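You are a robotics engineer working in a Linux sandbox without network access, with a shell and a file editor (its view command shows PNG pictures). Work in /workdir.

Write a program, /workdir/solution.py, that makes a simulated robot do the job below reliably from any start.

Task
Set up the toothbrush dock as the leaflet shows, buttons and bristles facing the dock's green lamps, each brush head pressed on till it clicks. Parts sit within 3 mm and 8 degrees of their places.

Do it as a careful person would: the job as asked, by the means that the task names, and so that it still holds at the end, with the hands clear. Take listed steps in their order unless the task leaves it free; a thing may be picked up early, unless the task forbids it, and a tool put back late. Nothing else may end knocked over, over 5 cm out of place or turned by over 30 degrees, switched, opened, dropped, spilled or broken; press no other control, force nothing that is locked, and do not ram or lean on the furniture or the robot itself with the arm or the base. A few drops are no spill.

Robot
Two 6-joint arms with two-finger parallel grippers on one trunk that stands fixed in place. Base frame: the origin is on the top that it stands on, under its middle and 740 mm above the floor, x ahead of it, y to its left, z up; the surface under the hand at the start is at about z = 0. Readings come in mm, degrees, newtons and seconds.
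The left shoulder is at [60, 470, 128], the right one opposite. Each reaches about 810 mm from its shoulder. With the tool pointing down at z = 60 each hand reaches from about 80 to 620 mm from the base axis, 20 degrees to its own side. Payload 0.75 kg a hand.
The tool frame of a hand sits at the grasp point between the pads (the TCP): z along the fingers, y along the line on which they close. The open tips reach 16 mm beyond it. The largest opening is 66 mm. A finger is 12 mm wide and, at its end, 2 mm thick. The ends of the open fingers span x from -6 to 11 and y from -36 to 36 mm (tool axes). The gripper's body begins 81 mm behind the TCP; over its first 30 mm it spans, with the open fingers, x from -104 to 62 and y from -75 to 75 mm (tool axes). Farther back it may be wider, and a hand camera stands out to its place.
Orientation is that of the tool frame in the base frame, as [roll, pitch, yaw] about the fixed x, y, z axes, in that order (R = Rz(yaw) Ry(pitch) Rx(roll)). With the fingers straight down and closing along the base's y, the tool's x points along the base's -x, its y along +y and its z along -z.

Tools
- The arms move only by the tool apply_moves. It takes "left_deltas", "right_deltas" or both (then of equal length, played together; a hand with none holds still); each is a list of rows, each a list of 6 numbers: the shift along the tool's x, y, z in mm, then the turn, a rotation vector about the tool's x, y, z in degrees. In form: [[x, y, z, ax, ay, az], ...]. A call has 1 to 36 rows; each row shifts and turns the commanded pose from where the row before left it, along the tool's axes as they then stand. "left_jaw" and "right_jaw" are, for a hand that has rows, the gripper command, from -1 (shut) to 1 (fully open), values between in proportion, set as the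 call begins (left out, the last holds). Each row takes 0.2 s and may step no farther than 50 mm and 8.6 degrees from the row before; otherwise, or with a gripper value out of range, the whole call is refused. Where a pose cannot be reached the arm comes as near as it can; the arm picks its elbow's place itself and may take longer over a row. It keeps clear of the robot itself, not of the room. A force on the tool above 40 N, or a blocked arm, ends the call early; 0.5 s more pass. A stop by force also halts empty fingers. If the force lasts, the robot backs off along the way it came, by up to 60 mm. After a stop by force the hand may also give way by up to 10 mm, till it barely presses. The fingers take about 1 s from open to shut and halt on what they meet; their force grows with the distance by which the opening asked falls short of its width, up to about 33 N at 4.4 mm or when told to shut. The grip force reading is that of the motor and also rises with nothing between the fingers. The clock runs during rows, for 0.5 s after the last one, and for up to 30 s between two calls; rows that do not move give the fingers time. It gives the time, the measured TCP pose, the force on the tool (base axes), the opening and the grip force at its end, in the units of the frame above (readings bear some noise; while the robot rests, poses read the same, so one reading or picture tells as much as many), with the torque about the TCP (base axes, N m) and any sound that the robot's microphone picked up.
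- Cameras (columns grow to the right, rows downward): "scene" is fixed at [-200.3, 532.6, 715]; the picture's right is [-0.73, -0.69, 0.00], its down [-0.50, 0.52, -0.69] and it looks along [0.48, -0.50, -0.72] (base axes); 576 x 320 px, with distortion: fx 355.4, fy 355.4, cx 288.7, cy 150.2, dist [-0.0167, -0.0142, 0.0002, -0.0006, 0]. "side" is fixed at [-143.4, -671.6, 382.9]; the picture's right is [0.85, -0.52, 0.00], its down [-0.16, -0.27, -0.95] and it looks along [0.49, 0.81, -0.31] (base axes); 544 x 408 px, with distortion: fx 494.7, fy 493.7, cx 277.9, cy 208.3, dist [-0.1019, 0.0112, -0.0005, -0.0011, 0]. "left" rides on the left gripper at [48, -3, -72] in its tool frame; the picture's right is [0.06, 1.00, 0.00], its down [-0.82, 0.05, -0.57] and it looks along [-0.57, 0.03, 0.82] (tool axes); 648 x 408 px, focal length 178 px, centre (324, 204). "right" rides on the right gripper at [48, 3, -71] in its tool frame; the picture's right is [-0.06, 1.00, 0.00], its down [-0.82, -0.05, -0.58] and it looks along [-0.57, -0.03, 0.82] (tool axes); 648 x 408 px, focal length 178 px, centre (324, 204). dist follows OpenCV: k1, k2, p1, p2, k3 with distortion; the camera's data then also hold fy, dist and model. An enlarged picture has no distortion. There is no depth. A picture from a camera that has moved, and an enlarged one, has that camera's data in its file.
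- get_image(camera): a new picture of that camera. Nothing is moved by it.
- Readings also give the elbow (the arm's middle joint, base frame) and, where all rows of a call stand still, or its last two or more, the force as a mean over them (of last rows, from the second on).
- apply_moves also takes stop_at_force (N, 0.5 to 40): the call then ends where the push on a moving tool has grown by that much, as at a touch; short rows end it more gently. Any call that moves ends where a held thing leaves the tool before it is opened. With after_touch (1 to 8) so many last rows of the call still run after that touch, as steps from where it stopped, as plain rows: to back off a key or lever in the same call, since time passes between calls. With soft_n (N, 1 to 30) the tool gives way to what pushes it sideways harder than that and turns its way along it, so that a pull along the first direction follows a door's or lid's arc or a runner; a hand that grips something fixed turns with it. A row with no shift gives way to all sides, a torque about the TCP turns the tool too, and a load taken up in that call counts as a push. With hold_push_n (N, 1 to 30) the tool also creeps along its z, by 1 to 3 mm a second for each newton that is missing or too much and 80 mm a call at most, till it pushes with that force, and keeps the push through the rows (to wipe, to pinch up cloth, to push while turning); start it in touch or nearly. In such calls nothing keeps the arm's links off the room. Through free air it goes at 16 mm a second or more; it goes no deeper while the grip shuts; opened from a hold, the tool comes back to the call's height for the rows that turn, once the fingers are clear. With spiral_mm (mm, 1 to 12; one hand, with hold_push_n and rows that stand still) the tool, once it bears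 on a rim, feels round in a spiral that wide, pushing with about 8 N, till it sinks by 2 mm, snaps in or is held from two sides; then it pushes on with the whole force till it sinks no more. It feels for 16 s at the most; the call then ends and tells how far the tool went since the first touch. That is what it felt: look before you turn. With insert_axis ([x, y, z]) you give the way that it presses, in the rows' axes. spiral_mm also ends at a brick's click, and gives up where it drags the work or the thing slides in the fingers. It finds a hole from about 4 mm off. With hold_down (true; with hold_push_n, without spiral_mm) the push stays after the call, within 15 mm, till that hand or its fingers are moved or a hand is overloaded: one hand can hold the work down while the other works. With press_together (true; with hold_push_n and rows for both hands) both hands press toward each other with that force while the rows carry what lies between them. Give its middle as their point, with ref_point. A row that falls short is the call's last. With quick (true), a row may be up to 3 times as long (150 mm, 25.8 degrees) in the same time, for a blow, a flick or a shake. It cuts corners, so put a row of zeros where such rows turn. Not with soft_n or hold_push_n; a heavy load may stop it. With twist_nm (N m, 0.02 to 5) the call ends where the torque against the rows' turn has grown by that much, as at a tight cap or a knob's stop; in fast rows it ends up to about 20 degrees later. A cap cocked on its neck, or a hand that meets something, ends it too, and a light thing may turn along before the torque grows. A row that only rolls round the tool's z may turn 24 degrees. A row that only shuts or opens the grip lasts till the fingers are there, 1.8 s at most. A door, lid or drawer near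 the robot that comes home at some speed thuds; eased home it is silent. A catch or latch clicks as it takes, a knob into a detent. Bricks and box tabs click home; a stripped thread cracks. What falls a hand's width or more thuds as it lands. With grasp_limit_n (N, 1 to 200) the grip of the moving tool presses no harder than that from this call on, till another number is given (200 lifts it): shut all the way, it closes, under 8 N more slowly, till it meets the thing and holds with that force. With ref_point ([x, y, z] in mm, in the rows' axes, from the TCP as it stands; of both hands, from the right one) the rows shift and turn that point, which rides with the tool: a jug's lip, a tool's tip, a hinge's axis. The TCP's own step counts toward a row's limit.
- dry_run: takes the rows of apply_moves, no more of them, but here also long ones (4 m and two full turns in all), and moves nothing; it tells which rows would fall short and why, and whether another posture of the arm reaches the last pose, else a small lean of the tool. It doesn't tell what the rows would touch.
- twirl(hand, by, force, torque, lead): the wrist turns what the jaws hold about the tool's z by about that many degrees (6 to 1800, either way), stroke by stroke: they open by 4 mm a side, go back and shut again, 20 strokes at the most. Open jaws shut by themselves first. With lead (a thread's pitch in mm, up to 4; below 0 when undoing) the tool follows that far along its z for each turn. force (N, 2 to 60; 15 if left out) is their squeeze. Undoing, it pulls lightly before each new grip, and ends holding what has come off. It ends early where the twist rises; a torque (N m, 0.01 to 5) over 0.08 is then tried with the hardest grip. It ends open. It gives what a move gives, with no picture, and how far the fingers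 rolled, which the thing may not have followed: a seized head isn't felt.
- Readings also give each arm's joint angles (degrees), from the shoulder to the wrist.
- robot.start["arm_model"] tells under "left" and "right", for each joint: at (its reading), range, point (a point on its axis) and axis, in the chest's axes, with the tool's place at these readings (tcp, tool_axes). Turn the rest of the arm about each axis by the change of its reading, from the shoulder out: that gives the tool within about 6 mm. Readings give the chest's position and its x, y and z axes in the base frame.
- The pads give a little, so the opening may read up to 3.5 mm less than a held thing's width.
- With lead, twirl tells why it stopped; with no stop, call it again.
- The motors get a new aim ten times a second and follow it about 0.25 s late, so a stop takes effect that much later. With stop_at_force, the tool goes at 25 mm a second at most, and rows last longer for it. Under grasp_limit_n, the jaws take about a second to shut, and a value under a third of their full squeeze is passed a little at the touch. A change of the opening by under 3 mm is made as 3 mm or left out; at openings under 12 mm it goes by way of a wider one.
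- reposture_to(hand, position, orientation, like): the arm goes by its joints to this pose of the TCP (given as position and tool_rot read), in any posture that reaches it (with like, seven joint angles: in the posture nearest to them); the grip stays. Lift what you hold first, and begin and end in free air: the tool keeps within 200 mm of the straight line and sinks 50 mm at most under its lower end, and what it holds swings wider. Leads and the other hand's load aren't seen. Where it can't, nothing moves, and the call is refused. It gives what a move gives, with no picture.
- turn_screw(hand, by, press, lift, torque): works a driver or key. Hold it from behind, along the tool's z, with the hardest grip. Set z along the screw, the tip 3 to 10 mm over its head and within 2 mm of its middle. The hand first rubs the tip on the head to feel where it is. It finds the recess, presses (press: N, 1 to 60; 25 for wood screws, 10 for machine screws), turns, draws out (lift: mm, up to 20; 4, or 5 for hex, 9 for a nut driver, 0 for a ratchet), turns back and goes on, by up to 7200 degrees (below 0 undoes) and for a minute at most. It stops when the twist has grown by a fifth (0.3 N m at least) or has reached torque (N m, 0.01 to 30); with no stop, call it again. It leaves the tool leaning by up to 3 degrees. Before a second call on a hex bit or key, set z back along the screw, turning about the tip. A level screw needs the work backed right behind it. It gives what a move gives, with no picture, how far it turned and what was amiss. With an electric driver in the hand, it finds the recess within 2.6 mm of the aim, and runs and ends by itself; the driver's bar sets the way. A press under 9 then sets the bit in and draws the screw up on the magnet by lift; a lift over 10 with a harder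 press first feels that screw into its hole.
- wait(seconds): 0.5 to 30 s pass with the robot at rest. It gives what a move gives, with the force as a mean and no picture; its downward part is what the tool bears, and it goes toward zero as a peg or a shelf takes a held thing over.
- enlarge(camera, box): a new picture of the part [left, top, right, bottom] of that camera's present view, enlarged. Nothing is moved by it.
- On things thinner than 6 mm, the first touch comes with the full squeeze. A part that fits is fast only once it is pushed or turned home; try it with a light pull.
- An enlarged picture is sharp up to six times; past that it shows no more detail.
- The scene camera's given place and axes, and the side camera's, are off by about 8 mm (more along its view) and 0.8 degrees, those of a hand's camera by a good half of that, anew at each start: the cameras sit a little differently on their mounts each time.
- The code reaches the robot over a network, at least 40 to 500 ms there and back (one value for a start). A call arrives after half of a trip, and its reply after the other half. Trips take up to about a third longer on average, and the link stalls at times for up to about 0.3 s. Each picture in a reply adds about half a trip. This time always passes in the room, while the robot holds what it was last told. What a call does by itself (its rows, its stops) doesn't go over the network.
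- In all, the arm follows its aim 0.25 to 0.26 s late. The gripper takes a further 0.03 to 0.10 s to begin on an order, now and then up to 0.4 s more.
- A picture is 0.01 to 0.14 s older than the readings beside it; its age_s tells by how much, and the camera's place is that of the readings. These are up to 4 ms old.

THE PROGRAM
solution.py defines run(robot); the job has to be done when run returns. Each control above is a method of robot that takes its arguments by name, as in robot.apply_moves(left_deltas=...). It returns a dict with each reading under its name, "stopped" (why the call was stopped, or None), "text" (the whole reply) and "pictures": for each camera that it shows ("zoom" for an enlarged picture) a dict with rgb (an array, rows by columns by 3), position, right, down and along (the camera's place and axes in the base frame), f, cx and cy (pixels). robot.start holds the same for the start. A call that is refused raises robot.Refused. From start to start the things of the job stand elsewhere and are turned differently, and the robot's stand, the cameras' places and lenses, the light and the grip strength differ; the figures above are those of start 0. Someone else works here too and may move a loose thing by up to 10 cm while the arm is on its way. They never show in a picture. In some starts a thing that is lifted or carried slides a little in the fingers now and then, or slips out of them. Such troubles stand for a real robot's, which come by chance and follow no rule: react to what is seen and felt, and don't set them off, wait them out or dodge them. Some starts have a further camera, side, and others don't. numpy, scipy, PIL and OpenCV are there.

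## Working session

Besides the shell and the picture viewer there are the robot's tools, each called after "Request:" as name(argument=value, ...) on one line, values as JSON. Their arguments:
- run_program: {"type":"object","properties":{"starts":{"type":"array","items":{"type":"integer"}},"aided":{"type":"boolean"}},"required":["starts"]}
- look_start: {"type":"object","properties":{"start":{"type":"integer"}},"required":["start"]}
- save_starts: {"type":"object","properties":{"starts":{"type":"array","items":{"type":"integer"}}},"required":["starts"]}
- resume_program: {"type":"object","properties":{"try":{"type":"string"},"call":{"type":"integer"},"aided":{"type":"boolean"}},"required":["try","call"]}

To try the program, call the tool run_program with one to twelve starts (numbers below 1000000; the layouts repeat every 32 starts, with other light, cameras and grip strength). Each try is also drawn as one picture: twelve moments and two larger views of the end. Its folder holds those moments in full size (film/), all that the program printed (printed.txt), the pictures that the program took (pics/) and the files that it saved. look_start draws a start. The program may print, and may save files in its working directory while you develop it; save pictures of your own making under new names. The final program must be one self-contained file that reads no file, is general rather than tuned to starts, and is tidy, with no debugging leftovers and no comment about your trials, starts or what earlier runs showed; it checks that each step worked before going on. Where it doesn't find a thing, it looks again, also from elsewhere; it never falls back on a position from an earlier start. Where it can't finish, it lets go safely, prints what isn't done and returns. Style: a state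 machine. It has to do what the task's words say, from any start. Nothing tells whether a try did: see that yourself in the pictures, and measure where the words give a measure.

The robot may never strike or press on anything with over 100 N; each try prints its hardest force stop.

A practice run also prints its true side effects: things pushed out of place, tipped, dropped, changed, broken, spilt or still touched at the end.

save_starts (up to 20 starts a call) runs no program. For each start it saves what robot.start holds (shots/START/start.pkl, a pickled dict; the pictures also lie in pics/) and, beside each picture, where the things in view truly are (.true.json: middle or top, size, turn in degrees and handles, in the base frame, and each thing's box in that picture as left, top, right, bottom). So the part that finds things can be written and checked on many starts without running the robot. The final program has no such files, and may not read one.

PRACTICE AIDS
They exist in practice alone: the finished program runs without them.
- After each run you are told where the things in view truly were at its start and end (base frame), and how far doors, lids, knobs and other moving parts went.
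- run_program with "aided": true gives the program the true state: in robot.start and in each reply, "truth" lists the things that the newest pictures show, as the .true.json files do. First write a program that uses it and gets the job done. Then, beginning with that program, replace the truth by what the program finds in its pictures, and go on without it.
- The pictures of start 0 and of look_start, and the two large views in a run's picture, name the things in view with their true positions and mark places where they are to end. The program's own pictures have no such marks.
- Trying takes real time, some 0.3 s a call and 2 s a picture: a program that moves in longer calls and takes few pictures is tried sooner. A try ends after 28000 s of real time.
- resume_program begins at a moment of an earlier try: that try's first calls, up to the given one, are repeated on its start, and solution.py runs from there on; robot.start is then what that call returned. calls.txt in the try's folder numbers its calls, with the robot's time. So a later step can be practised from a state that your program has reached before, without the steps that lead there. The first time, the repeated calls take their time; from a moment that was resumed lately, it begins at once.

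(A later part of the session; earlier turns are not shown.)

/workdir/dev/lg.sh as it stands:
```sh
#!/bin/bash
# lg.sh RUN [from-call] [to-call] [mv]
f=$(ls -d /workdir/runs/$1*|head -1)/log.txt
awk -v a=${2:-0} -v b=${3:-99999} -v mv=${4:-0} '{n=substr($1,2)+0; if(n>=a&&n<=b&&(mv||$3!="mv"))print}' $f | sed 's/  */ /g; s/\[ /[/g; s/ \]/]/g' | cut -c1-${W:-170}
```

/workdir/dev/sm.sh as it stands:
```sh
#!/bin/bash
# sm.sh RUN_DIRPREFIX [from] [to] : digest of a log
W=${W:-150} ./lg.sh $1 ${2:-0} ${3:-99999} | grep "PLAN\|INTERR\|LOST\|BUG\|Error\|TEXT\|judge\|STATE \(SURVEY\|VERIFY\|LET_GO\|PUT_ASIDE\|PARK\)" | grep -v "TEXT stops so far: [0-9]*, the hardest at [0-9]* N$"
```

View /tmp/a.png

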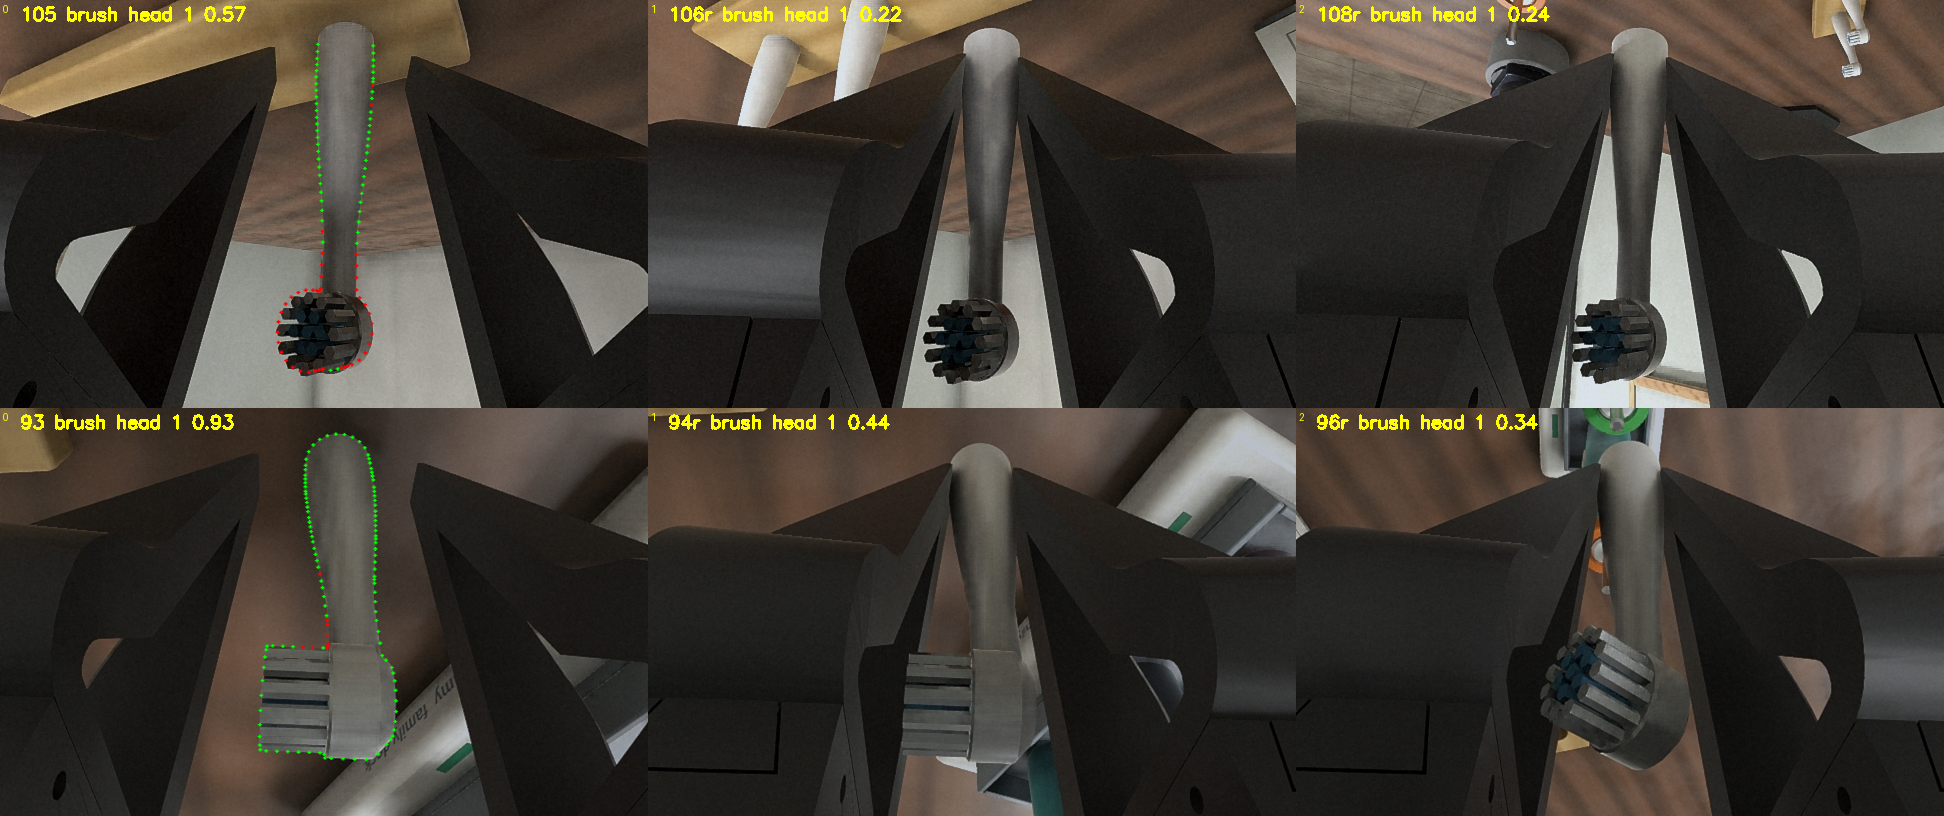

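```bash
cd /workdir/dev; W=200 ./lg.sh 021_start5 295 429 | grep "fit.*head\|PLAN\|grip\|STATE" | sed 's/foot_top_z.*//; s/miss.*moved/mv/' | cut -c1-140 | head -70
```

```text
[295 t548] STATE CHOOSE orange ring real 287 cpu 29
[295 t548] PLAN brush head 1 right cost 12.4 lean 0 q [42. 38. 71. -4. 73. -57.] spot [345. 0. 0. 0. 0. 90.]
[295 t548] STATE PICK brush head 1 real 288 cpu 30
[298 t556] fit 87 brush head 1 r share 0.98 n 102 mv [0.06 1.14 -0.63 -0.01 -0.1 -0.4] true [442.0, -136.0, 50.0] -83 tilt=0 
[301 t560] fit 88 brush head 1 r share 0.79 n 93 mv [0.16 -0.2 -0.64 -0.05 -0.03 0.39] true [442.0, -136.0, 50.0] -83 tilt=0 
[302 t563] grip 13.9 15.0
[304 t565] fit 89 brush head 1 r share 0.51 n 49 mv [-0.74 0.05 -0.06 0.17 0.06 0.59] true [440.0, -136.0, 99.0] -83 tilt=1 
[304 t565] STATE CARRY brush head 1 real 296 cpu 30
[305 t572] STATE SET_DOWN brush head 1 real 299 cpu 31
[306 t572] fit 90 brush head 1 r share 0.86 n 81 mv [0.09 0.07 0.02 -0. -0.03 -0.43] true [342.0, -1.0, 86.0] 89 tilt=0 
[309 t578] STATE RELEASE brush head 1 real 303 cpu 31
[312 t584] STATE CHECK brush head 1 real 305 cpu 31
[313 t584] fit 91 brush head 1 r share 1.00 n 106 mv [0.09 -0.17 -2.25 -0.48 0.19 -0.67] true [342.0, 0.0, 38.0] 90 tilt=0 
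[313 t584] STATE CHOOSE brush head 1 real 305 cpu 31
[313 t584] PLAN brush head 1 left cost 1.5 lean 0 q [-59. 45. 59. 2. 77. -146.] spot None
[313 t584] STATE PICK brush head 1 real 305 cpu 31
[316 t593] fit 92 brush head 1 l share 1.00 n 110 mv [-2.37 -0.58 0.33 0.04 -0.13 0.33] true [342.0, 0.0, 38.0] 90 tilt=0 
[322 t603] fit 93 brush head 1 l share 0.93 n 111 mv [-0.85 0.2 -0.76 -0.04 -0.02 0.02] true [342.0, 0.0, 38.0] 90 tilt=0 
[323 t605] grip 13.9 15.0
[325 t607] fit 94 brush head 1 l share 0.44 n 41 mv [0.4 0.07 -0.37 0.2 0.34 0.98] true [341.0, 0.0, 84.0] 90 tilt=1 
[325 t607] fit 95 brush head 1 l share 0.42 n 40 mv [0.44 0.12 -0.45 0.23 0.36 1.38] true [341.0, 0.0, 84.0] 90 tilt=1 
[325 t607] STATE RECOVER brush head 1 real 315 cpu 31
[326 t610] STATE CARRY brush head 1 real 316 cpu 31
[327 t614] STATE ALIGN brush head 1 real 318 cpu 31
[328 t614] fit 96 brush head 1 l share 0.34 n 28 mv [-0.22 0.25 -0.44 1.16 0.48 0.12] true [265.0, 102.0, 263.0] 27 tilt=2 
[328 t614] fit 97 brush head 1 l share 0.42 n 30 mv [3.03 -0.61 -6.66 1.04 -10.33 1.88] true [265.0, 102.0, 263.0] 27 tilt=2 
[328 t614] STATE RECOVER brush head 1 real 319 cpu 32
[329 t616] STATE CARRY brush head 1 real 320 cpu 32
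[330 t618] STATE ALIGN brush head 1 real 321 cpu 32
[331 t618] fit 98 brush head 1 l share 0.29 n 25 mv [-0.44 0.07 0.23 0.87 1.31 0.08] true [269.0, 97.0, 262.0] 26 tilt=2 
[331 t618] fit 99 brush head 1 l share 0.42 n 32 mv [1.82 -1.04 -4.32 1.11 -8.99 -1.45] true [269.0, 97.0, 262.0] 26 tilt=2 
[331 t618] STATE RECOVER brush head 1 real 322 cpu 32
[332 t621] STATE PUT_ASIDE brush head 1 real 323 cpu 32
[332 t621] STATE CARRY brush head 1 real 323 cpu 32
[333 t625] STATE SET_DOWN brush head 1 real 325 cpu 32
[334 t625] fit 100 brush head 1 l share 0.35 n 33 mv [0.07 0.29 -1.23 -0.07 -1.6 -0.21] true [374.0, 63.0, 83.0] -68 tilt=2 
[334 t625] fit 101 brush head 1 l share 0.51 n 40 mv [2.31 0.92 -7.92 1.68 0.75 1.56] true [374.0, 63.0, 83.0] -68 tilt=2 
[340 t634] STATE RELEASE brush head 1 real 331 cpu 33
[343 t640] STATE CHECK brush head 1 real 333 cpu 33
[344 t640] fit 102 brush head 1 l share 0.55 n 60 mv [-0.7 0.04 -0.39 0.12 -0.26 0.32] true [370.0, 66.0, 38.0] -69 tilt=0 
[344 t640] STATE CHOOSE brush head 1 real 334 cpu 33
[344 t640] PLAN brush head 1 left cost 1.7 lean 1 q [-52. 39. 72. 2. 69. -40.] spot None
[344 t640] STATE PICK brush head 1 real 334 cpu 33
[346 t643] fit 103 brush head 1 l share 0.59 n 57 mv [-0.76 -0.08 -0.19 -0.69 0.33 0.37] true [370.0, 66.0, 38.0] -69 tilt=0 
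[350 t649] fit 104 brush head 1 l share 0.66 n 76 mv [1.73 0.89 0.98 0.7 0.5 0.26] true [370.0, 66.0, 38.0] -69 tilt=0 
[353 t654] fit 105 brush head 1 l share 0.65 n 74 mv [-0.74 -0.19 0.45 -0.08 0.06 -0.66] true [370.0, 66.0, 38.0] -69 tilt=0 
[354 t657] grip 13.0 15.0
[356 t659] fit 106 brush head 1 l share 0.49 n 44 mv [-1.73 0.57 -1.38 0.43 -1.75 -0.28] true [367.0, 68.0, 83.0] -81 tilt=1 
[356 t659] fit 107 brush head 1 l share 0.58 n 52 mv [-1.13 1.09 -3.42 0.34 -1.56 -2.4] true [367.0, 68.0, 83.0] -81 tilt=1 
[356 t659] STATE CARRY brush head 1 real 343 cpu 34
[357 t664] STATE ALIGN brush head 1 real 346 cpu 34
[358 t664] fit 108 brush head 1 l share 0.49 n 43 mv [-0.41 -0.42 -0.26 1.11 -1.92 0.62] true [266.0, 98.0, 272.0] 16 tilt=1 
[358 t664] fit 109 brush head 1 l share 0.52 n 44 mv [-0.11 -0.08 -2.04 0.18 1.16 -3.23] true [266.0, 98.0, 272.0] 16 tilt=1 
[365 t674] fit 111 brush head 1 l share 0.51 n 43 mv [0.38 0.22 0.28 -0.18 -0.13 -0.08] true [265.0, 96.0, 255.0] 19 tilt=1 
[368 t677] fit 113 brush head 1 l share 0.43 n 36 mv [-0.29 -0.15 -0.25 0.25 0.11 0.04] true [266.0, 94.0, 255.0] 19 tilt=1 
[368 t677] fit 114 brush head 1 l share 0.45 n 38 mv [-0.49 -0.23 -0.91 -0.13 0.61 -2.32] true [266.0, 94.0, 255.0] 19 tilt=1 
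[368 t677] STATE RECOVER brush head 1 real 359 cpu 35
[369 t679] STATE CARRY brush head 1 real 363 cpu 35
[370 t681] STATE ALIGN brush head 1 real 364 cpu 35
[371 t681] fit 115 brush head 1 l share 0.49 n 41 mv [0.16 0.29 -0.47 0.66 -0.2 -0.46] true [265.0, 93.0, 273.0] 19 tilt=1 
[371 t681] fit 116 brush head 1 l share 0.48 n 41 mv [0.38 0.52 -1.19 0.44 0.17 -4.46] true [265.0, 93.0, 273.0] 19 tilt=1 
[371 t681] STATE RECOVER brush head 1 real 365 cpu 36
[372 t684] STATE CARRY brush head 1 real 366 cpu 36
[373 t685] STATE ALIGN brush head 1 real 367 cpu 36
[374 t685] fit 117 brush head 1 l share 0.55 n 46 mv [0.22 0.43 -0.54 0.74 -0.15 0.07] true [266.0, 94.0, 274.0] 19 tilt=1 
[380 t693] fit 119 brush head 1 l share 0.49 n 41 mv [-0.02 -0.08 0.13 -0.16 0. -0.01] true [265.0, 94.0, 255.0] 20 tilt=2 
[380 t693] fit 120 brush head 1 l share 0.49 n 42 mv [-0.82 -1. -0.22 -1.54 1.15 -0.16] true [265.0, 94.0, 255.0] 20 tilt=2 
[380 t693] STATE RECOVER brush head 1 real 374 cpu 37
[381 t696] STATE PUT_ASIDE brush head 1 real 376 cpu 37
[381 t696] STATE CARRY brush head 1 real 376 cpu 37
```

```bash
cd /workdir/dev; ./sm.sh 021_start0 | head -70 | cut -c1-130
```

```text
[17 t26] STATE SURVEY real 11 cpu 0
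[81 t168] PLAN drip tray left cost 14.7 lean 10 q [-73. 1. 134. -8. 53. -35.] spot None
[92 t191] TEXT stopped in row 8 (left hand): the held thing left the tool; the commanded pose is now the measured one
[92 t191] INTERRUPTED stopped in row 8 (left hand): the held thing left the tool; the commanded pose is now the measured one
[94 t196] STATE SURVEY drip tray real 103 cpu 20
[110 t220] PLAN drip tray left cost 12.0 lean 0 q [-72. 6. 126. -0. 48. -70.] spot None
[132 t253] judge drip tray [-0. 0.31 -0.08 0.25 -0.58 179.8] True
[132 t253] PLAN black handle left cost 2.6 lean 0 q [-20. -14. 125. -1. 69. 38.] spot None
[162 t299] judge black handle [0.61 -0.06 -1.35 0.29 -0.09 0.83] True
[162 t299] PLAN pink handle left cost 2.8 lean 0 q [-42. -5. 115. -0. 70. -92.] spot None
[190 t338] judge pink handle [-0.02 -1.21 -0. 0.18 -0.01 -0.72] True
[190 t338] PLAN teal handle left cost 4.2 lean 10 q [-39. -12. 123. 11. 68. -87.] spot None
[213 t375] judge teal handle [0.35 0.27 0.14 0.31 0.02 -0.66] True
[213 t375] PLAN green ring right cost 5.1 lean 20 q [30. -9. 149. 33. 39. 77.] spot None
[242 t421] judge green ring [0.27 -0.03 1.46 0.65 0.66 80.08] True
[242 t421] PLAN yellow ring right cost 12.6 lean 35 q [69. 12. 126. 44. 56. -130.] spot None
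[275 t469] judge yellow ring [0.95 -0.28 -0. 0.04 0.75 0.27] True
[275 t469] PLAN orange ring right cost 7.6 lean 20 q [75. 25. 98. 26. 55. 81.] spot None
[296 t501] judge orange ring [-0.41 -0.44 -0.12 -0.03 1.1 40.05] True
[296 t501] PLAN brush head 1 left cost 6.8 lean 20 q [-68. 48. 54. 7. 59. 159.] spot None
[322 t548] TEXT heard: snap
[326 t554] judge brush head 1 [-0.8 -0.25 4.72 -1.09 1.51 0.56] True
[326 t554] PLAN brush head 2 left cost 9.8 lean 28 q [-70. 51. 50. -1. 51. -0.] spot None
[338 t575] INTERRUPTED the part doesn't show in the fingers
[341 t582] INTERRUPTED the part doesn't show in the fingers
[344 t586] INTERRUPTED the part doesn't show in the fingers
[345 t589] STATE PUT_ASIDE brush head 2 real 342 cpu 36
[355 t606] PLAN brush head 2 left cost 1.4 lean 0 q [-39. 21. 103. -1. 57. 140.] spot None
[362 t615] LOST brush head 2
[363 t619] STATE SURVEY brush head 2 real 357 cpu 37
[379 t647] PLAN brush head 2 left cost 1.7 lean 0 q [-39. 20. 103. -0. 57. 159.] spot None
[386 t660] LOST brush head 2
[387 t664] STATE SURVEY brush head 2 real 380 cpu 40
[403 t692] PLAN brush head 2 left cost 1.8 lean 0 q [-38. 21. 102. -0. 57. -70.] spot None
[431 t735] TEXT heard: snap
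[435 t741] judge brush head 2 [-0.56 -0.62 -1.22 -0.82 1.02 4.8] True
[435 t741] PLAN brush head 3 right cost 3.8 lean 10 q [52. 1. 130. 7. 38. 158.] spot None
[466 t790] TEXT heard: snap
[470 t796] judge brush head 3 [-1.42 -0.19 2.62 -0.17 -0.46 -8.94] False
[470 t796] PLAN brush head 3 left cost 3.3 lean 10 q [-61. 26. 60. -6. 86. -149.] spot None
[491 t833] judge brush head 3 [0.3 -0.89 1.53 -0.13 -0.03 -1.91] True
[491 t833] STATE VERIFY real 525 cpu 45
[494 t838] judge drip tray [0.17 0.09 0.21 0.29 0.52 179.95] True
[497 t843] judge black handle [1.28 0.57 -4.15 -0.44 -0.02 0.85] False
[498 t843] judge green ring [-1.82 -1.91 4.69 0.3 0.47 80.12] False
[499 t843] judge brush head 1 [-1.88 -2.92 5.68 0.23 -0.09 0.57] False
[502 t846] judge pink handle [0.07 -0.9 0.6 -0.27 -0.03 0.16] True
[504 t846] LOST yellow ring
[505 t849] STATE SURVEY real 535 cpu 47
[620 t1103] judge pink handle [0.02 -1.68 0.57 -0.38 0.19 0.47] True
[623 t1110] judge teal handle [-0.16 -1.12 0.57 -0.53 0.07 5.79] False
[626 t1115] judge yellow ring [0.44 0.06 -1.13 -0.51 0.93 -0.06] True
[629 t1118] judge orange ring [1.07 0.05 0.65 2.84 0.26 39.72] True
[680 t1222] STATE VERIFY real 741 cpu 105
[684 t1233] judge pink handle [-1.32 -1.35 1.48 -0.57 0.45 0.85] True
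[685 t1233] judge yellow ring [-0.52 0.2 -1.45 -0.19 0.31 -0.44] True
[685 t1233] STATE PARK real 747 cpu 105
```

```bash
cd /workdir/dev; W=200 ./lg.sh 021_start0 190 495 | grep "fit.*teal\|fit.*head 3\|press\|STATE \(INSERT\|PRESS\|RELEASE\)" | sed 's/foot_top_z.*//; s/miss.*moved/mv/' | cut -c1-150 | head -90
```

```text
[192 t342] fit 60 teal handle l share 0.75 n 159 mv [-0.01 -2.02 -0.45 -0.22 -0.16 -0.39] true [298.0, 321.0, 93.0] -87 tilt=0 
[196 t348] fit 61 teal handle l share 0.82 n 169 mv [0.34 -0.24 0.39 -0.08 -0.02 -0.33] true [298.0, 321.0, 93.0] -87 tilt=0 
[199 t352] fit 62 teal handle l share 0.79 n 174 mv [-0.12 0.43 -0.39 0.16 -0.07 -0.25] true [295.0, 322.0, 143.0] -87 tilt=1 
[201 t359] fit 63 teal handle l share 0.76 n 166 mv [-0.01 -0.08 0. -0.04 0.01 -0.05] true [288.0, 4.0, 158.0] -104 tilt=1 
[206 t365] fit 65 teal handle l share 0.77 n 169 mv [-0.09 -0. 0. 0. 0.05 -0.01] true [288.0, 4.0, 133.0] -103 tilt=0 
[207 t365] STATE INSERT teal handle real 206 cpu 28
[209 t369] STATE RELEASE teal handle real 208 cpu 28
[213 t375] fit 67 teal handle l share 0.76 n 166 mv [0.53 0.3 0.02 0.13 0.34 -0.48] true [287.0, 4.0, 116.0] -104 tilt=0 
[236 t413] STATE INSERT green ring real 231 cpu 29
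[238 t416] STATE RELEASE green ring real 233 cpu 29
[269 t460] STATE INSERT yellow ring real 261 cpu 31
[271 t464] STATE RELEASE yellow ring real 263 cpu 31
[287 t488] fit 95 teal handle r share 0.86 n 119 mv [-1.33 0.52 0.07 0.24 -0.05 -0.09] true [287.0, 4.0, 116.0] -104 tilt=0 
[290 t492] STATE INSERT orange ring real 279 cpu 32
[292 t496] STATE RELEASE orange ring real 281 cpu 32
[317 t540] STATE INSERT brush head 1 real 309 cpu 34
[318 t542] STATE PRESS brush head 1 real 311 cpu 34
[320 t545] press 4 [-0.01 1.47 13.44 0.57 -0.01 -0.] [0. 0.3 8.9] False
[321 t547] press 7 [-1.31 -0.19 11.3 0.03 0.57 0.05] [-1.4 1.1 10.9] False
[322 t548] press 10 [-2.23 -1.51 3.62 -0.73 1.12 0.06] [0.4 -1.1 8.9] True
[322 t548] STATE RELEASE brush head 1 real 318 cpu 34
[351 t600] STATE RELEASE brush head 2 real 348 cpu 36
[422 t720] STATE INSERT brush head 2 real 414 cpu 42
[423 t722] STATE PRESS brush head 2 real 416 cpu 42
[425 t726] press 4 [-0.41 -0.12 12.84 0.27 -0.36 0.15] [1.3 -1.9 2.6] False
[426 t727] press 7 [-0.69 -0.41 12.75 0.22 -0.28 0.15] [0.1 -0.6 4.] False
[427 t729] press 10 [-1.1 -0.79 11.45 0.03 -0.16 0.16] [-0.9 0.1 2.4] False
[428 t730] press 13 [-1.47 -1.44 7.85 -0.07 0.01 0.16] [1.3 -1.4 6.7] False
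[429 t732] press 16 [-1.55 -1.16 4.65 -0.07 0.02 0.15] [0.8 -2.3 10.8] False
[430 t733] press 19 [-1.43 -1.3 -0.16 -0.16 -0.04 0.15] [0.8 0. 9.5] False
[431 t735] press 22 [-1.34 -0.98 -5.76 -0.4 0.17 0.16] [1.3 -0.8 15.5] True
[431 t735] STATE RELEASE brush head 2 real 432 cpu 42
[438 t750] fit 138 brush head 3 r share 0.99 n 89 mv [-2.09 -0.67 0.07 0.25 -0.11 0.53] true [255.0, -196.0, 50.0] -119 tilt=0 
[441 t754] fit 139 brush head 3 r share 0.94 n 102 mv [-0.37 -0.07 -0.95 0. 0.06 0.13] true [255.0, -196.0, 50.0] -119 tilt=0 
[444 t759] fit 140 brush head 3 r share 0.79 n 73 mv [-0.15 -0. -0.15 0.06 -0.03 0.09] true [256.0, -199.0, 100.0] -120 tilt=1 
[446 t763] fit 141 brush head 3 r share 0.78 n 72 mv [-0. -0.06 -0.06 -0.05 0. -0.14] true [284.0, 5.0, 258.0] -104 tilt=1 
[447 t763] fit 142 teal handle r share 0.75 n 70 mv [0.37 -0.56 -0.03 -0.35 0.07 0.04] true [287.0, 4.0, 116.0] -104 tilt=0 
[453 t772] fit 143 brush head 3 r share 0.78 n 73 mv [0.02 -0.02 0.02 -0.03 -0.03 -0.08] true [286.0, 4.0, 245.0] -105 tilt=0 
[454 t772] fit 144 teal handle r share 0.69 n 74 mv [-0.15 0.04 0.05 0.02 -0.03 0.12] true [287.0, 4.0, 116.0] -104 tilt=0 
[456 t775] fit 145 brush head 3 r share 0.79 n 73 mv [0.04 0.01 -0.02 0. -0.02 -0.05] true [285.0, 4.0, 245.0] -104 tilt=0 
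[457 t775] fit 146 teal handle r share 0.67 n 72 mv [0.15 0.09 0.05 0.01 -0.01 0.14] true [287.0, 4.0, 116.0] -104 tilt=0 
[457 t775] STATE INSERT brush head 3 real 465 cpu 44
[458 t778] STATE PRESS brush head 3 real 467 cpu 44
[460 t781] press 4 [4.17 -0.91 19.98 0.12 -0.3 0.16] [-1.9 -3. -2.8] False
[461 t782] press 7 [5.41 -0.77 18.89 0.11 -0.81 0.16] [-1.5 -2.5 -1.8] False
[462 t784] press 10 [5.26 -0.55 18.1 0.21 -0.8 0.15] [-0.2 2.5 2.9] False
[463 t785] press 13 [5.31 -0.58 16.5 0.16 -1.11 0.16] [0.8 1.1 5.7] False
[464 t787] press 16 [6.64 -0.36 11.32 0.09 -1.83 0.2] [1. 0.8 6.2] False
[465 t788] press 19 [5.75 -0.81 7.6 -0.04 -1.65 0.14] [1.3 1.6 13.7] False
[466 t790] press 22 [7.09 -0.98 -0.18 -0.14 -2.18 0.11] [1.4 2.4 14.7] True
[466 t790] STATE RELEASE brush head 3 real 481 cpu 44
[470 t796] fit 147 brush head 3 r share 0.34 n 23 mv [-1.6 -2.05 -0.76 -1.74 0.93 -0.86] true [285.0, 5.0, 215.0] -113 tilt=0 
[470 t796] fit 148 brush head 3 r share 0.92 n 67 mv [-8.59 0.75 2.93 -0.19 1.72 -9.04] true [285.0, 5.0, 215.0] -113 tilt=0 
[473 t805] fit 149 brush head 3 l share 0.89 n 95 mv [2.19 -0.33 -1.08 -0.08 0.17 0.52] true [285.0, 5.0, 215.0] -113 tilt=0 
[476 t809] fit 150 brush head 3 l share 0.91 n 96 mv [-0.25 0.15 -0.87 0.01 -0.02 -0.32] true [285.0, 5.0, 215.0] -113 tilt=0 
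[477 t811] STATE PRESS brush head 3 real 494 cpu 45
[478 t813] press 4 [-0.31 0.15 0.81 -0.22 -0. -0.23] [2. -4. 4.9] False
[479 t814] press 7 [-0.93 -0.06 0.63 -0.06 -0.15 -0.12] [2.1 -3.9 7.3] False
[480 t816] press 10 [-2. -0.73 0.7 -0.16 0.13 -0.11] [0.1 -1.4 8.8] False
[481 t818] press 13 [-2.28 -0.89 0.69 -0.16 0.13 -0.02] [1.9 -2.5 12.1] False
[482 t819] press 16 [-2.87 -1.14 0.78 -0.2 0.22 -0.01] [1.4 -3. 15.7] False
[483 t821] press 19 [-3.65 -1.58 0.56 -0.36 0.37 -0.13] [1.9 -3.8 17.5] False
[484 t822] press 22 [-4.3 -2.35 0.65 -0.36 0.37 -0.03] [1.5 -3.9 21.8] False
[485 t824] press 25 [-6.16 -2.78 0.11 -0.48 0.97 -0.11] [-0.4 0. 21.4] False
[486 t825] press 28 [-7.15 -3.49 -2.33 -0.71 1.31 -0.13] [-0.7 -0.4 22.6] False
[487 t827] press 30 [-8.22 -3.7 -5.06 -0.91 1.56 -0.14] [1. -1.6 26.8] False
[487 t827] STATE RELEASE brush head 3 real 517 cpu 45
[491 t833] fit 151 brush head 3 l share 0.43 n 27 mv [2.93 -1.95 -1.12 -1.24 1.67 -1.27] true [285.0, 5.0, 215.0] -106 tilt=0 
[491 t833] fit 152 brush head 3 l share 0.89 n 82 mv [8.4 2.4 6.54 0.77 -1.47 -1.87] true [285.0, 5.0, 215.0] -106 tilt=0 
```

```bash
cd /workdir/dev; W=200 ./lg.sh 021_start0 445 467 1 | grep -v " fit " | cut -c1-150; W=200 ./lg.sh 021_start0 420 431 1 | grep -v " fit " | cut -c1-150
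```

```text
[445 t763] mv r 14 [284. -2. 244.] err [-0.18 -0.66 0.29 0.35 -0.43 0.16] F [-2. -5. -2.] w 13.9 
[445 t763] STATE ALIGN brush head 3 real 447 cpu 43
[445 t763] peek [111, 42, 121, 129, 84, 37, 51, 133, 120, 148, 128, 119, 0, 0, 0, 172, 179] 0
[448 t765] mv r 3 [284. -1. 238.] err [-0.2 -0.63 0.61 0. -0.19 0.03] F [3. 5. 1.] w 13.9 
[449 t767] mv r 4 [286. -3. 228.] err [0.02 -0.1 -0.2 0.22 0.29 -0.24] F [3. 5. 2.] w 13.9 
[449 t767] settle [1.31 0.14 -1.95 -0.1 -0.14 -0.32] [0.02 -0.1 -0.2 0.22 0.29 -0.24]
[450 t768] mv r 5 [286. -3. 230.] err [0.13 -0.2 0.19 -0.12 -0.04 -0.17] F [4. 5. 2.] w 13.9 
[450 t768] settle [0.96 0.3 -0.67 0.02 0.15 -0.27] [0.13 -0.2 0.19 -0.12 -0.04 -0.17]
[451 t770] mv r 5 [286. -3. 230.] err [0.09 -0.12 0.11 -0. 0.01 0.19] F [3. 5. 2.] w 13.9 
[451 t770] settle [1. 0.09 -0.46 -0. -0.03 0.09] [0.09 -0.12 0.11 -0. 0.01 0.19]
[452 t772] mv r 5 [285. -3. 231.] err [-0.06 -0.34 0.66 0.31 -0.4 -0.09] F [3. 5. 2.] w 13.9 
[452 t772] settle [0.92 0.4 0.35 -0.21 -0.22 -0.06] [-0.06 -0.34 0.66 0.31 -0.4 -0.09]
[454 t772] align 0 [-0.03 1.05 0.34 0.15 -0.19 -0.31]
[455 t775] mv r 5 [285. -3. 230.] err [-0.02 0.04 -0.08 0.05 0.06 0.17] F [3. 5. 2.] w 13.9 
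[455 t775] settle [-0.05 -0.05 -0.09 -0.01 -0.08 0.18] [-0.02 0.04 -0.08 0.05 0.06 0.17]
[457 t775] align 1 [0.4 0.41 0.05 0.1 -0. -0.05]
[457 t775] STATE INSERT brush head 3 real 465 cpu 44
[458 t778] mv r 4 [285. -3. 220.] err [-0.08 0.01 0.1 0.17 -0.05 -0.02] F [2. 5. 2.] w 13.9 
[458 t778] insert 19.2 19.76 [2.4 5.2 1.8] [-0.08 0.01 0.1 0.17 -0.05 -0.02]
[458 t778] STATE PRESS brush head 3 real 467 cpu 44
[459 t779] mv r 4 [284. -3. 218.] err [-0.09 0.53 0.23 0.14 0.04 0.06] F [2. 5. 5.] w 13.9 
[460 t781] mv r 4 [283. -7. 221.] err [-0.06 0.5 0.96 0.17 -1.73 0.] F [-2. -3. -3.] w 13.9 
[460 t781] press 4 [4.17 -0.91 19.98 0.12 -0.3 0.16] [-1.9 -3. -2.8] False
[461 t782] mv r 4 [283. -8. 220.] err [-0.06 0.32 1.1 0.28 -2.19 -0.01] F [-2. -2. -2.] w 13.9 
[461 t782] press 7 [5.41 -0.77 18.89 0.11 -0.81 0.16] [-1.5 -2.5 -1.8] False
[462 t784] mv r 4 [283. -8. 219.] err [-0.08 0.35 0.91 0.38 -1.99 -0.01] F [-0. 2. 3.] w 13.9 
[462 t784] press 10 [5.26 -0.55 18.1 0.21 -0.8 0.15] [-0.2 2.5 2.9] False
[463 t785] mv r 4 [283. -8. 217.] err [-0.1 0.09 1.05 0.41 -2.19 -0.03] F [1. 1. 6.] w 13.9 
[463 t785] press 13 [5.31 -0.58 16.5 0.16 -1.11 0.16] [0.8 1.1 5.7] False
[464 t787] mv r 4 [283. -9. 212.] err [-0.08 -0.15 0.52 0.5 -2.15 0.05] F [1. 1. 6.] w 13.9 
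[464 t787] press 16 [6.64 -0.36 11.32 0.09 -1.83 0.2] [1. 0.8 6.2] False
[465 t788] mv r 4 [283. -8. 208.] err [-0.09 -0.06 -0.35 0.34 -1.2 0.03] F [1. 2. 14.] w 13.2 
[465 t788] press 19 [5.75 -0.81 7.6 -0.04 -1.65 0.14] [1.3 1.6 13.7] False
[466 t790] mv r 4 [282. -9. 201.] err [-0.09 -0.04 -1.84 0.37 -0.28 0.06] F [1. 2. 15.] w 13.2 heard: snap
[466 t790] TEXT heard: snap
[466 t790] press 22 [7.09 -0.98 -0.18 -0.14 -2.18 0.11] [1.4 2.4 14.7] True
[466 t790] STATE RELEASE brush head 3 real 481 cpu 44
[467 t791] mv r 2 [282. -9. 201.] err [0.01 0.04 -0.03 -0. -0.01 0.01] F [2. 2. 3.] w 13.2 
[420 t720] mv l 5 [312. 120. 235.] err [-0.09 -0.4 0.37 0.12 -0.33 -0.16] F [3. -5. 2.] w 13.4 
[420 t720] settle [0.43 -0.24 -1.11 0.22 0.32 -0.08] [-0.09 -0.4 0.37 0.12 -0.33 -0.16]
[422 t720] align 0 [0.26 0.32 -0.71 -0.29 0.06 -0.08]
[422 t720] STATE INSERT brush head 2 real 414 cpu 42
[423 t722] mv l 4 [312. 120. 225.] err [-0.05 -0.08 0.06 0.12 -0.08 -0.15] F [2. -4. 2.] w 13.4 
[423 t722] insert 19.2 18.95 [2.4 -4. 1.7] [-0.05 -0.08 0.06 0.12 -0.08 -0.15]
[423 t722] STATE PRESS brush head 2 real 416 cpu 42
[424 t724] mv l 4 [312. 121. 219.] err [-0.08 0.3 -0.06 0.11 -0.02 -0.21] F [3. -3. 4.] w 13.4 
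[425 t726] mv l 4 [312. 121. 219.] err [-0.08 0.44 -0.28 0.11 0.28 0.08] F [1. -2. 3.] w 13.4 
[425 t726] press 4 [-0.41 -0.12 12.84 0.27 -0.36 0.15] [1.3 -1.9 2.6] False
[426 t727] mv l 4 [312. 121. 219.] err [-0.07 0.45 -0.32 0.08 0.21 0.09] F [0. -1. 4.] w 13.4 
[426 t727] press 7 [-0.69 -0.41 12.75 0.22 -0.28 0.15] [0.1 -0.6 4.] False
[427 t729] mv l 4 [312. 122. 217.] err [-0.1 0.4 -0.51 0.11 0.23 0.08] F [-1. 0. 2.] w 13.2 
[427 t729] press 10 [-1.1 -0.79 11.45 0.03 -0.16 0.16] [-0.9 0.1 2.4] False
[428 t730] mv l 4 [311. 122. 214.] err [-0.05 0.45 -1.28 0.06 0.77 0.13] F [1. -1. 7.] w 13.2 
[428 t730] press 13 [-1.47 -1.44 7.85 -0.07 0.01 0.16] [1.3 -1.4 6.7] False
[429 t732] mv l 4 [311. 122. 211.] err [-0.08 0.45 -1.9 0.05 1.38 0.1] F [1. -2. 11.] w 13.2 
[429 t732] press 16 [-1.55 -1.16 4.65 -0.07 0.02 0.15] [0.8 -2.3 10.8] False
[430 t733] mv l 4 [311. 122. 206.] err [-0.1 0.46 -2.84 0.15 2.28 0.1] F [1. 0. 10.] w 13.2 
[430 t733] press 19 [-1.43 -1.3 -0.16 -0.16 -0.04 0.15] [0.8 0. 9.5] False
[431 t735] mv l 4 [312. 122. 200.] err [-0.13 0.15 -3.47 0.15 2.9 0.09] F [1. -1. 16.] w 13.2 heard: snap
[431 t735] TEXT heard: snap
[431 t735] press 22 [-1.34 -0.98 -5.76 -0.4 0.17 0.16] [1.3 -0.8 15.5] True
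[431 t735] STATE RELEASE brush head 2 real 432 cpu 42
```

```bash
cd /workdir/dev; cat m2_shape.py; cat rf.py; cat dbg.py | head -20
```

```text
from m1_kin import *  # BUILD-DROP
from scipy.spatial import ConvexHull  # BUILD-TOP
# ---------------------------------------------------------------- shapes

WHITE, BLACK, SLATE, STEEL, WOOD, PINK, TEAL, YELLOW, GREEN, ORANGE, LAMP, BUTTON = range(12)


def box_corners(size, centre):
    signs = np.array([[a, b, c] for a in (-1, 1) for b in (-1, 1) for c in (-1, 1)])
    return signs * np.asarray(size, float) / 2 + centre


class Shape:
    """A rigid thing: the outlines that it shows to a camera and the solids that block a view."""

    def __init__(self, plain=False):
        self.plain = plain               # of one colour, so that only its outer contour shows
        self.edges = np.zeros((0, 15))   # point, tangent, two face normals, fillet radius, stuff, marking
        self.skin = np.zeros((0, 9))     # round surfaces: centre, axis, radius, slope, stuff
        self.hulls, self.cones, self.corners = [], [], np.zeros((0, 3))
        self.bore = None                 # radius, lower and upper end of a hole along z
        self.cover = self                # the shape with which it hides other things

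    def _add(self, p, t, n1, n2, fillet, stuff, marking):
        cols = [np.broadcast_to(np.asarray(v, float), p.shape) for v in (p, unit(t), unit(n1), unit(n2))]
        self.edges = np.vstack([self.edges, np.hstack(cols + [np.tile([fillet, stuff, marking], (len(p), 1))])])
        return self

    def line(self, a, b, n1, n2, stuff, gap, fillet=0.0, marking=False):
        """Edge between two faces; a marking lies on face n1 and has its outside towards n2."""
        a, b = np.asarray(a, float), np.asarray(b, float)
        n = max(2, int(round(np.linalg.norm(b - a) / gap)))
        return self._add(a + np.outer((np.arange(n) + 0.5) / n, b - a), b - a, n1, n2, fillet, stuff, marking)

    def circle(self, radius, z, n1, n2, stuff, count, fillet=0.0, marking=False, frame=EYE):
        """Round edge about the frame's z; its face normals are given as (radial, axial)."""
        a = (np.arange(count) + 0.5) * 2 * np.pi / count
        R = frame[:3, :3]
        out, axis = np.column_stack([np.cos(a), np.sin(a), 0 * a]) @ R.T, R[:, 2]
        return self._add(frame[:3, 3] + radius * out + z * axis, np.cross(axis, out),
                         n1[0] * out + n1[1] * axis, n2[0] * out + n2[1] * axis, fillet, stuff, marking)

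    def patch(self, size, frame, stuff, gap, hollow=False):
        """Rectangular marking in the frame's x-y plane; a hollow one has the stuff around it."""
        pts = carry(frame, [[a * size[0] / 2, b * size[1] / 2, 0] for a, b in ((-1, -1), (1, -1), (1, 1), (-1, 1))])
        for a, b in zip(pts, np.roll(pts, -1, 0)):
            self.line(a, b, frame[:3, 2], np.cross(a - b if hollow else b - a, frame[:3, 2]), stuff, gap, marking=True)
        return self

    def solid(self, points):
        planes = np.unique(ConvexHull(points).equations.round(5), axis=0)
        self.hulls.append(planes)
        self.corners = np.vstack([self.corners, points])
        return self

    def box(self, size, centre, stuff, gap, fillet=0.0, solid=True):
        half, axes = np.asarray(size, float) / 2 - fillet, np.eye(3)
        for k in range(3):
            i, j = (k + 1) % 3, (k + 2) % 3
            for si in (-1, 1):
                for sj in (-1, 1):
                    mid = np.asarray(centre) + si * half[i] * axes[i] + sj * half[j] * axes[j]
                    self.line(mid - half[k] * axes[k], mid + half[k] * axes[k], si * axes[i], sj * axes[j], stuff, gap, fillet)
        if solid:
            self.solid(box_corners(np.asarray(size) - 0.6 * fillet, centre))
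        return self

    def turned(self, profile, stuff, gap, count=24, frame=EYE, solid=True):
        """Body of revolution about the frame's z; the profile runs upwards as (radius, z)."""
        profile = np.asarray(profile, float)
        normals = [(0, -1)] + [tuple(unit([z1 - z0, r0 - r1])) for (r0, z0), (r1, z1) in zip(profile, profile[1:])] + [(0, 1)]
        for (r, z), n1, n2 in zip(profile, normals, normals[1:]):
            self.circle(r, z, n1, n2, stuff, count, frame=frame)
            self.corners = np.vstack([self.corners, carry(frame, box_corners((2 * r, 2 * r, 0), (0, 0, z))[::2])])
        for (r0, z0), (r1, z1) in zip(profile, profile[1:]):
            n = int(round((z1 - z0) / gap))
            for k in (np.arange(n) + 0.5) / max(n, 1):
                centre = carry(frame, (0, 0, z0 + k * (z1 - z0)))
                self.skin = np.vstack([self.skin, np.r_[centre, frame[:3, 2], r0 + k * (r1 - r0), (r1 - r0) / (z1 - z0), stuff]])
            if solid:
                self.cones.append((inv(frame), r0, z0, r1, z1))
        return self

    def outline(self, eye):
        """Points of the visible outline, the outward normals of their sight planes, and the stuff inside."""
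        p, t, n1, n2 = (self.edges[:, k:k + 3] for k in (0, 3, 6, 9))
        fillet, stuff, marking = self.edges[:, 12:].T
        v = eye - p
        v = v - t * (v * t).sum(1, keepdims=True)
        dist, v = np.linalg.norm(v, axis=1), unit(v)
        m = np.cross(t, v)
        m *= np.where((m * np.where(marking[:, None] > 0, n2, n1 + n2)).sum(1) < 0, -1, 1)[:, None]
        sine = np.clip(fillet / np.maximum(dist, 1e-6), 0, 1)
        m = m * np.sqrt(1 - sine ** 2)[:, None] + v * sine[:, None]
        f1, f2 = (v * n1).sum(1) - sine, (v * n2).sum(1) - sine
        seen = np.where(marking > 0, f1 > 0.08, f1 * f2 < 0)
        points, normals, stuffs = [(p + fillet[:, None] * m)[seen]], [m[seen]], [stuff[seen]]
        if len(self.skin):
            c, axis, r, slope = self.skin[:, :3], self.skin[:, 3:6], self.skin[:, 6], self.skin[:, 7]
            along = ((eye - c) * axis).sum(1)
            aside = eye - c - axis * along[:, None]
            cosine = (r + slope * along) / np.maximum(np.linalg.norm(aside, axis=1), 1e-6)
            seen, cosine = np.abs(cosine) < 0.95, np.clip(cosine, -1, 1)[:, None]
            for sign in (-1, 1):
                out = unit(aside) * cosine + sign * np.cross(axis, unit(aside)) * np.sqrt(1 - cosine ** 2)
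                points.append((c + r[:, None] * out)[seen])
                normals.append(unit(out - slope[:, None] * axis)[seen])
                stuffs.append(self.skin[seen, 8])
        points, normals, stuffs = np.vstack(points), np.vstack(normals), np.concatenate(stuffs).astype(int)
        depth = -200.0 if self.plain else 1.5
        free = ~self.blocks(eye, points + 0.35 * normals + depth * unit(eye - points), -0.1)
        return points[free], normals[free], stuffs[free]

    def blocks(self, eye, points, margin):
        """Which lines of sight from the eye to these points pass through the thing, grown by a margin."""
        hit = np.zeros(len(points), bool)
        for planes in self.hulls:
            start, rate = planes[:, :3] @ eye + planes[:, 3] - margin, (points - eye) @ planes[:, :3].T
            cut = -start / np.where(np.abs(rate) < 1e-9, 1e-9, rate)
            hit |= np.where(rate < -1e-9, cut, 0).max(1, initial=0) < np.where(rate >= -1e-9, cut, 1).min(1, initial=1)
        for back, r0, z0, r1, z1 in self.cones:
            e = carry(back, eye)
            d = carry(back, points) - e
            dz = np.where(np.abs(d[:, 2]) < 1e-9, 1e-9, d[:, 2])
            grow = max(margin, 0)
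            ta, tb = (z0 - grow - e[2]) / dz, (z1 + grow - e[2]) / dz
            lo, hi = np.maximum(np.minimum(ta, tb), 0), np.minimum(np.maximum(ta, tb), 1)
            k = (r1 - r0) / (z1 - z0 + 2 * grow)
            ra, rb = r0 + margin + k * (e[2] - z0 + grow), k * dz
            A, B = d[:, 0] ** 2 + d[:, 1] ** 2 - rb ** 2, d[:, :2] @ e[:2] - ra * rb
            nearest = np.clip(-B / np.where(np.abs(A) < 1e-9, 1e-9, A), lo, hi)
            depth = np.min([A * t * t + 2 * B * t for t in (lo, hi, nearest)], 0) + e[0] ** 2 + e[1] ** 2 - ra ** 2
            hit |= (lo < hi) & (depth < 0)
        if self.bore:
            d = points - eye
            ends = eye + d * np.clip((np.array(self.bore[1:])[:, None] - eye[2]) / (d[:, 2] + 1e-9), 0, 1)[..., None]
            hit &= np.linalg.norm(ends[..., :2], axis=-1).max(0) > self.bore[0] - margin
        return hit


import sys,time
from vf import *
def refit(d):
    return best_fit(d['pics'],d['thing'].shape,[(d['T']@s,moved_spread(pose(R=s[:3,:3].T),d['cov'])) for s in d['starts']],d['occ'])
if __name__=='__main__':
    run=sys.argv[1]; ims=[]; show='-v' in sys.argv
    for a in [a for a in sys.argv[2:] if a!='-v']:
        d=load(run,a); t=time.time(); f=refit(d)
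        print(a,d['name'],f"old {d['share']:.2f} new {f.share:.2f} n {f.count} miss {f.miss:.2f} sur {f.surprise:.1f}",six(inv(d['fit'])@f.T),f'{time.time()-t:.2f}s')
        if show:
            im=draw(d['pics'][0],[(d['thing'].shape,f.T)],d['occ']); cv2.putText(im,f"{a} {d['name']} {f.share:.2f}",(20,20),0,.6,(255,255,0),2); ims.append(im)
    if show:
        c=min(len(ims),3) if len(ims)!=4 else 2; w=648 if len(ims)<=4 else 520
        mont(ims,c,w=w,h=w*408//648)
from m3_edge import *
from mont import mont
np.set_printoptions(precision=2,suppress=True,linewidth=200)
def draw(pic,items,others=(),scale=1):
    im=np.clip(pic.rgb,0,255).astype(np.uint8).copy()
    if scale!=1: im=cv2.resize(im,None,fx=scale,fy=scale,interpolation=cv2.INTER_CUBIC)
    for shape,T in items:
        uv,n,st,J=sight_lines(pic,shape,T,[o for o in others if o[0] is not shape or not np.allclose(o[1],T)])
        if not len(uv): continue
        off,mer=find_edges(pic,uv,n,st,5)
        good=np.where(mer>.15,np.abs(off),99).min(1)<1.5
        for p,g in zip((uv+.5)*scale-.5,good): cv2.circle(im,tuple(int(round(x*16)) for x in p),18,(0,255,0) if g else (255,0,0),-1,cv2.LINE_AA,4)
    return im
def refine_shape(make,p0,names,obs,iters=4,reach=5,sig=None,verbose=True):
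    """obs: list of dict(pics,T,cov,others); joint fit of shape parameters and poses."""
    p=dict(p0)
    for it in range(iters):
        S=make(**p); Ss=[make(**{**p,n:p[n]+0.004}) for n in names]
        H=np.diag([1/(sig or {}).get(n,3.)**2 for n in names]); g=np.zeros(len(names)); rs=[]
        for o in obs:
```

```bash
cd /workdir/dev; ./sm.sh 021_start7 | sed -n 14,70p | cut -c1-130; W=200 ./lg.sh 021_start0 355 390 | grep fit | cut -c1-170
```

```text
[247 t444] judge yellow ring [0.05 -0.33 0.07 -0.19 0.02 -40.1] True
[247 t444] PLAN orange ring right cost 12.1 lean 0 q [29. 36. 77. -2. 68. 3.] spot [240. 0. 0. 0. 0. 0.]
[265 t475] PLAN orange ring left cost 1.7 lean 0 q [-69. 36. 76. -1. 65. -87.] spot None
[288 t514] judge orange ring [0.18 -0.83 0.27 -0.25 -0.12 20.1] True
[288 t514] PLAN brush head 1 right cost 12.2 lean 0 q [45. 17. 105. -2. 59. -47.] spot [240. 0. 0. 0. 0. 30.]
[308 t550] PLAN brush head 1 left cost 1.5 lean 0 q [-69. 36. 76. -1. 66. -97.] spot None
[327 t587] INTERRUPTED the part doesn't show in the fingers
[357 t629] TEXT heard: thud
[360 t631] LOST brush head 1
[361 t634] STATE SURVEY brush head 1 real 372 cpu 35
[487 t927] judge black handle [0.57 0.57 -3.69 -1.22 0.38 -14.52] False
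[499 t967] judge pink handle [-0.13 -0.38 -0.35 -0.56 0.34 1.18] True
[512 t1008] judge teal handle [-1. -0.94 0.09 -0.46 0.63 -0.9] True
[516 t1017] judge green ring [-0.49 -0.27 1.04 1.08 4.97 20.82] False
[519 t1020] judge yellow ring [0.05 -0.36 -0.45 -0.22 -0.15 -40.15] True
[522 t1022] judge orange ring [0.12 -0.49 -1.03 -0.14 0.46 20.04] True
[539 t1056] judge drip tray [1.05 0.39 -0.08 0.09 -0.21 179.93] True
[539 t1056] PLAN black handle left cost 4.4 lean 1 q [-45. 18. 81. -0. 78. -123.] spot None
[564 t1094] judge black handle [1.78 0.75 -1.31 0.01 -0.19 0.68] True
[564 t1094] PLAN green ring left cost 2.1 lean 4 q [-44. 18. 73. -5. 87. 118.] spot None
[588 t1131] judge green ring [-0.06 0.2 0.64 -0.32 0.23 0.18] True
[588 t1131] PLAN brush head 2 left cost 3.9 lean 10 q [-63. 52. 43. -4. 72. -166.] spot None
[591 t1141] BUG Traceback (most recent call last):
 raise LinAlgError("SVD did not converge")
numpy.linalg.LinAlgError: SVD did not converge
[591 t1141] PLAN brush head 2 left cost 5.4 lean 20 q [-60. 46. 57. -14. 58. -139.] spot None
[625 t1194] TEXT heard: snap
[629 t1200] judge brush head 2 [0.33 0.46 0.1 0.78 -1.94 -1.19] True
[629 t1200] PLAN brush head 3 left cost 9.1 lean 28 q [-66. 52. 47. -1. 50. 0.] spot None
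[639 t1217] INTERRUPTED the part doesn't show in the fingers
[642 t1224] INTERRUPTED the part doesn't show in the fingers
[645 t1228] INTERRUPTED the part doesn't show in the fingers
[646 t1231] STATE PUT_ASIDE brush head 3 real 687 cpu 89
[648 t1237] INTERRUPTED the part doesn't show in the fingers
[651 t1242] INTERRUPTED the part doesn't show in the fingers
[654 t1246] INTERRUPTED the part doesn't show in the fingers
[655 t1248] STATE PUT_ASIDE brush head 3 real 699 cpu 90
[657 t1250] INTERRUPTED the part doesn't show in the fingers
[660 t1254] INTERRUPTED the part doesn't show in the fingers
[661 t1257] STATE PUT_ASIDE brush head 3 real 705 cpu 91
[663 t1259] INTERRUPTED the part doesn't show in the fingers
[664 t1261] STATE PUT_ASIDE brush head 3 real 708 cpu 91
[666 t1263] INTERRUPTED the part doesn't show in the fingers
[667 t1265] STATE PUT_ASIDE brush head 3 real 711 cpu 91
[669 t1267] INTERRUPTED the part doesn't show in the fingers
[670 t1270] STATE LET_GO brush head 3 real 714 cpu 92
[673 t1280] STATE PARK brush head 3 real 719 cpu 92
[355 t606] fit 116 brush head 2 l share 0.98 n 108 miss 0.27 sur 0.7 f 598 moved [0.27 0.17 0.84 -0.17 0.07 -0.11] true [382.0, 212.0, 38.0] -179 tilt=0 foot_top_z=[0.0, 
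[357 t609] fit 117 brush head 2 l share 1.00 n 107 miss 0.30 sur 0.6 f 1049 moved [-0.39 0.85 0.49 0.15 0.02 0.43] true [382.0, 212.0, 38.0] -179 tilt=0 foot_top_z=[0.0, 
[361 t615] fit 118 brush head 2 l share 0.30 n 35 miss 0.36 sur 1.0 f 340 moved [0.1 0.02 -0.88 0.03 0.01 -0.26] true [382.0, 212.0, 38.0] -179 tilt=0 foot_top_z=[0.0, 76
[361 t615] fit 119 brush head 2 l share 0.38 n 45 miss 0.65 sur 3.2 f 340 moved [1.44 0.24 -4.64 0.91 1.7 3.86] true [382.0, 212.0, 38.0] -179 tilt=0 foot_top_z=[0.0, 76.
[362 t615] fit 120 brush head 2 l share 0.37 n 44 miss 0.70 sur 2.1 f 340 moved [2.96 -1.37 -1.6 -0.69 -0.15 0.71] true [382.0, 212.0, 38.0] -179 tilt=0 foot_top_z=[0.0, 
[362 t615] fit 121 brush head 2 l share 0.45 n 55 miss 0.66 sur 2.9 f 340 moved [1.54 0.08 -4.85 0.71 2.16 9.91] true [382.0, 212.0, 38.0] -179 tilt=0 foot_top_z=[0.0, 76
[379 t647] fit 122 brush head 2 l share 1.00 n 107 miss 0.23 sur 0.6 f 604 moved [1.5 0.7 1.65 0.15 0.2 -178.92] true [382.0, 212.0, 38.0] -179 tilt=0 foot_top_z=[0.0, 76
[381 t654] fit 123 brush head 2 l share 0.99 n 114 miss 0.42 sur 0.6 f 947 moved [-1.37 0.31 0.1 0.27 0.04 -0.81] true [382.0, 212.0, 38.0] -179 tilt=0 foot_top_z=[0.0, 7
[385 t660] fit 124 brush head 2 l share 0.38 n 45 miss 0.50 sur 0.5 f 337 moved [0.01 -0.03 -0.38 -0.04 -0.02 -0.34] true [382.0, 212.0, 38.0] -179 tilt=0 foot_top_z=[0.0
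[385 t660] fit 125 brush head 2 l share 0.34 n 40 miss 0.62 sur 2.3 f 337 moved [0.33 -0.31 -1.17 1.03 1.84 1.79] true [382.0, 212.0, 38.0] -179 tilt=0 foot_top_z=[0.0, 7
[386 t660] fit 126 brush head 2 l share 0.38 n 45 miss 0.73 sur 2.0 f 337 moved [3.15 -2.44 -1.6 -0.41 0.3 -2.36] true [382.0, 212.0, 38.0] -179 tilt=0 foot_top_z=[0.0, 7
[386 t660] fit 127 brush head 2 l share 0.39 n 48 miss 0.78 sur 1.7 f 337 moved [1.01 -2.05 -1.48 -0.24 1.89 -2.97] true [382.0, 212.0, 38.0] -179 tilt=0 foot_top_z=[0.0,
```

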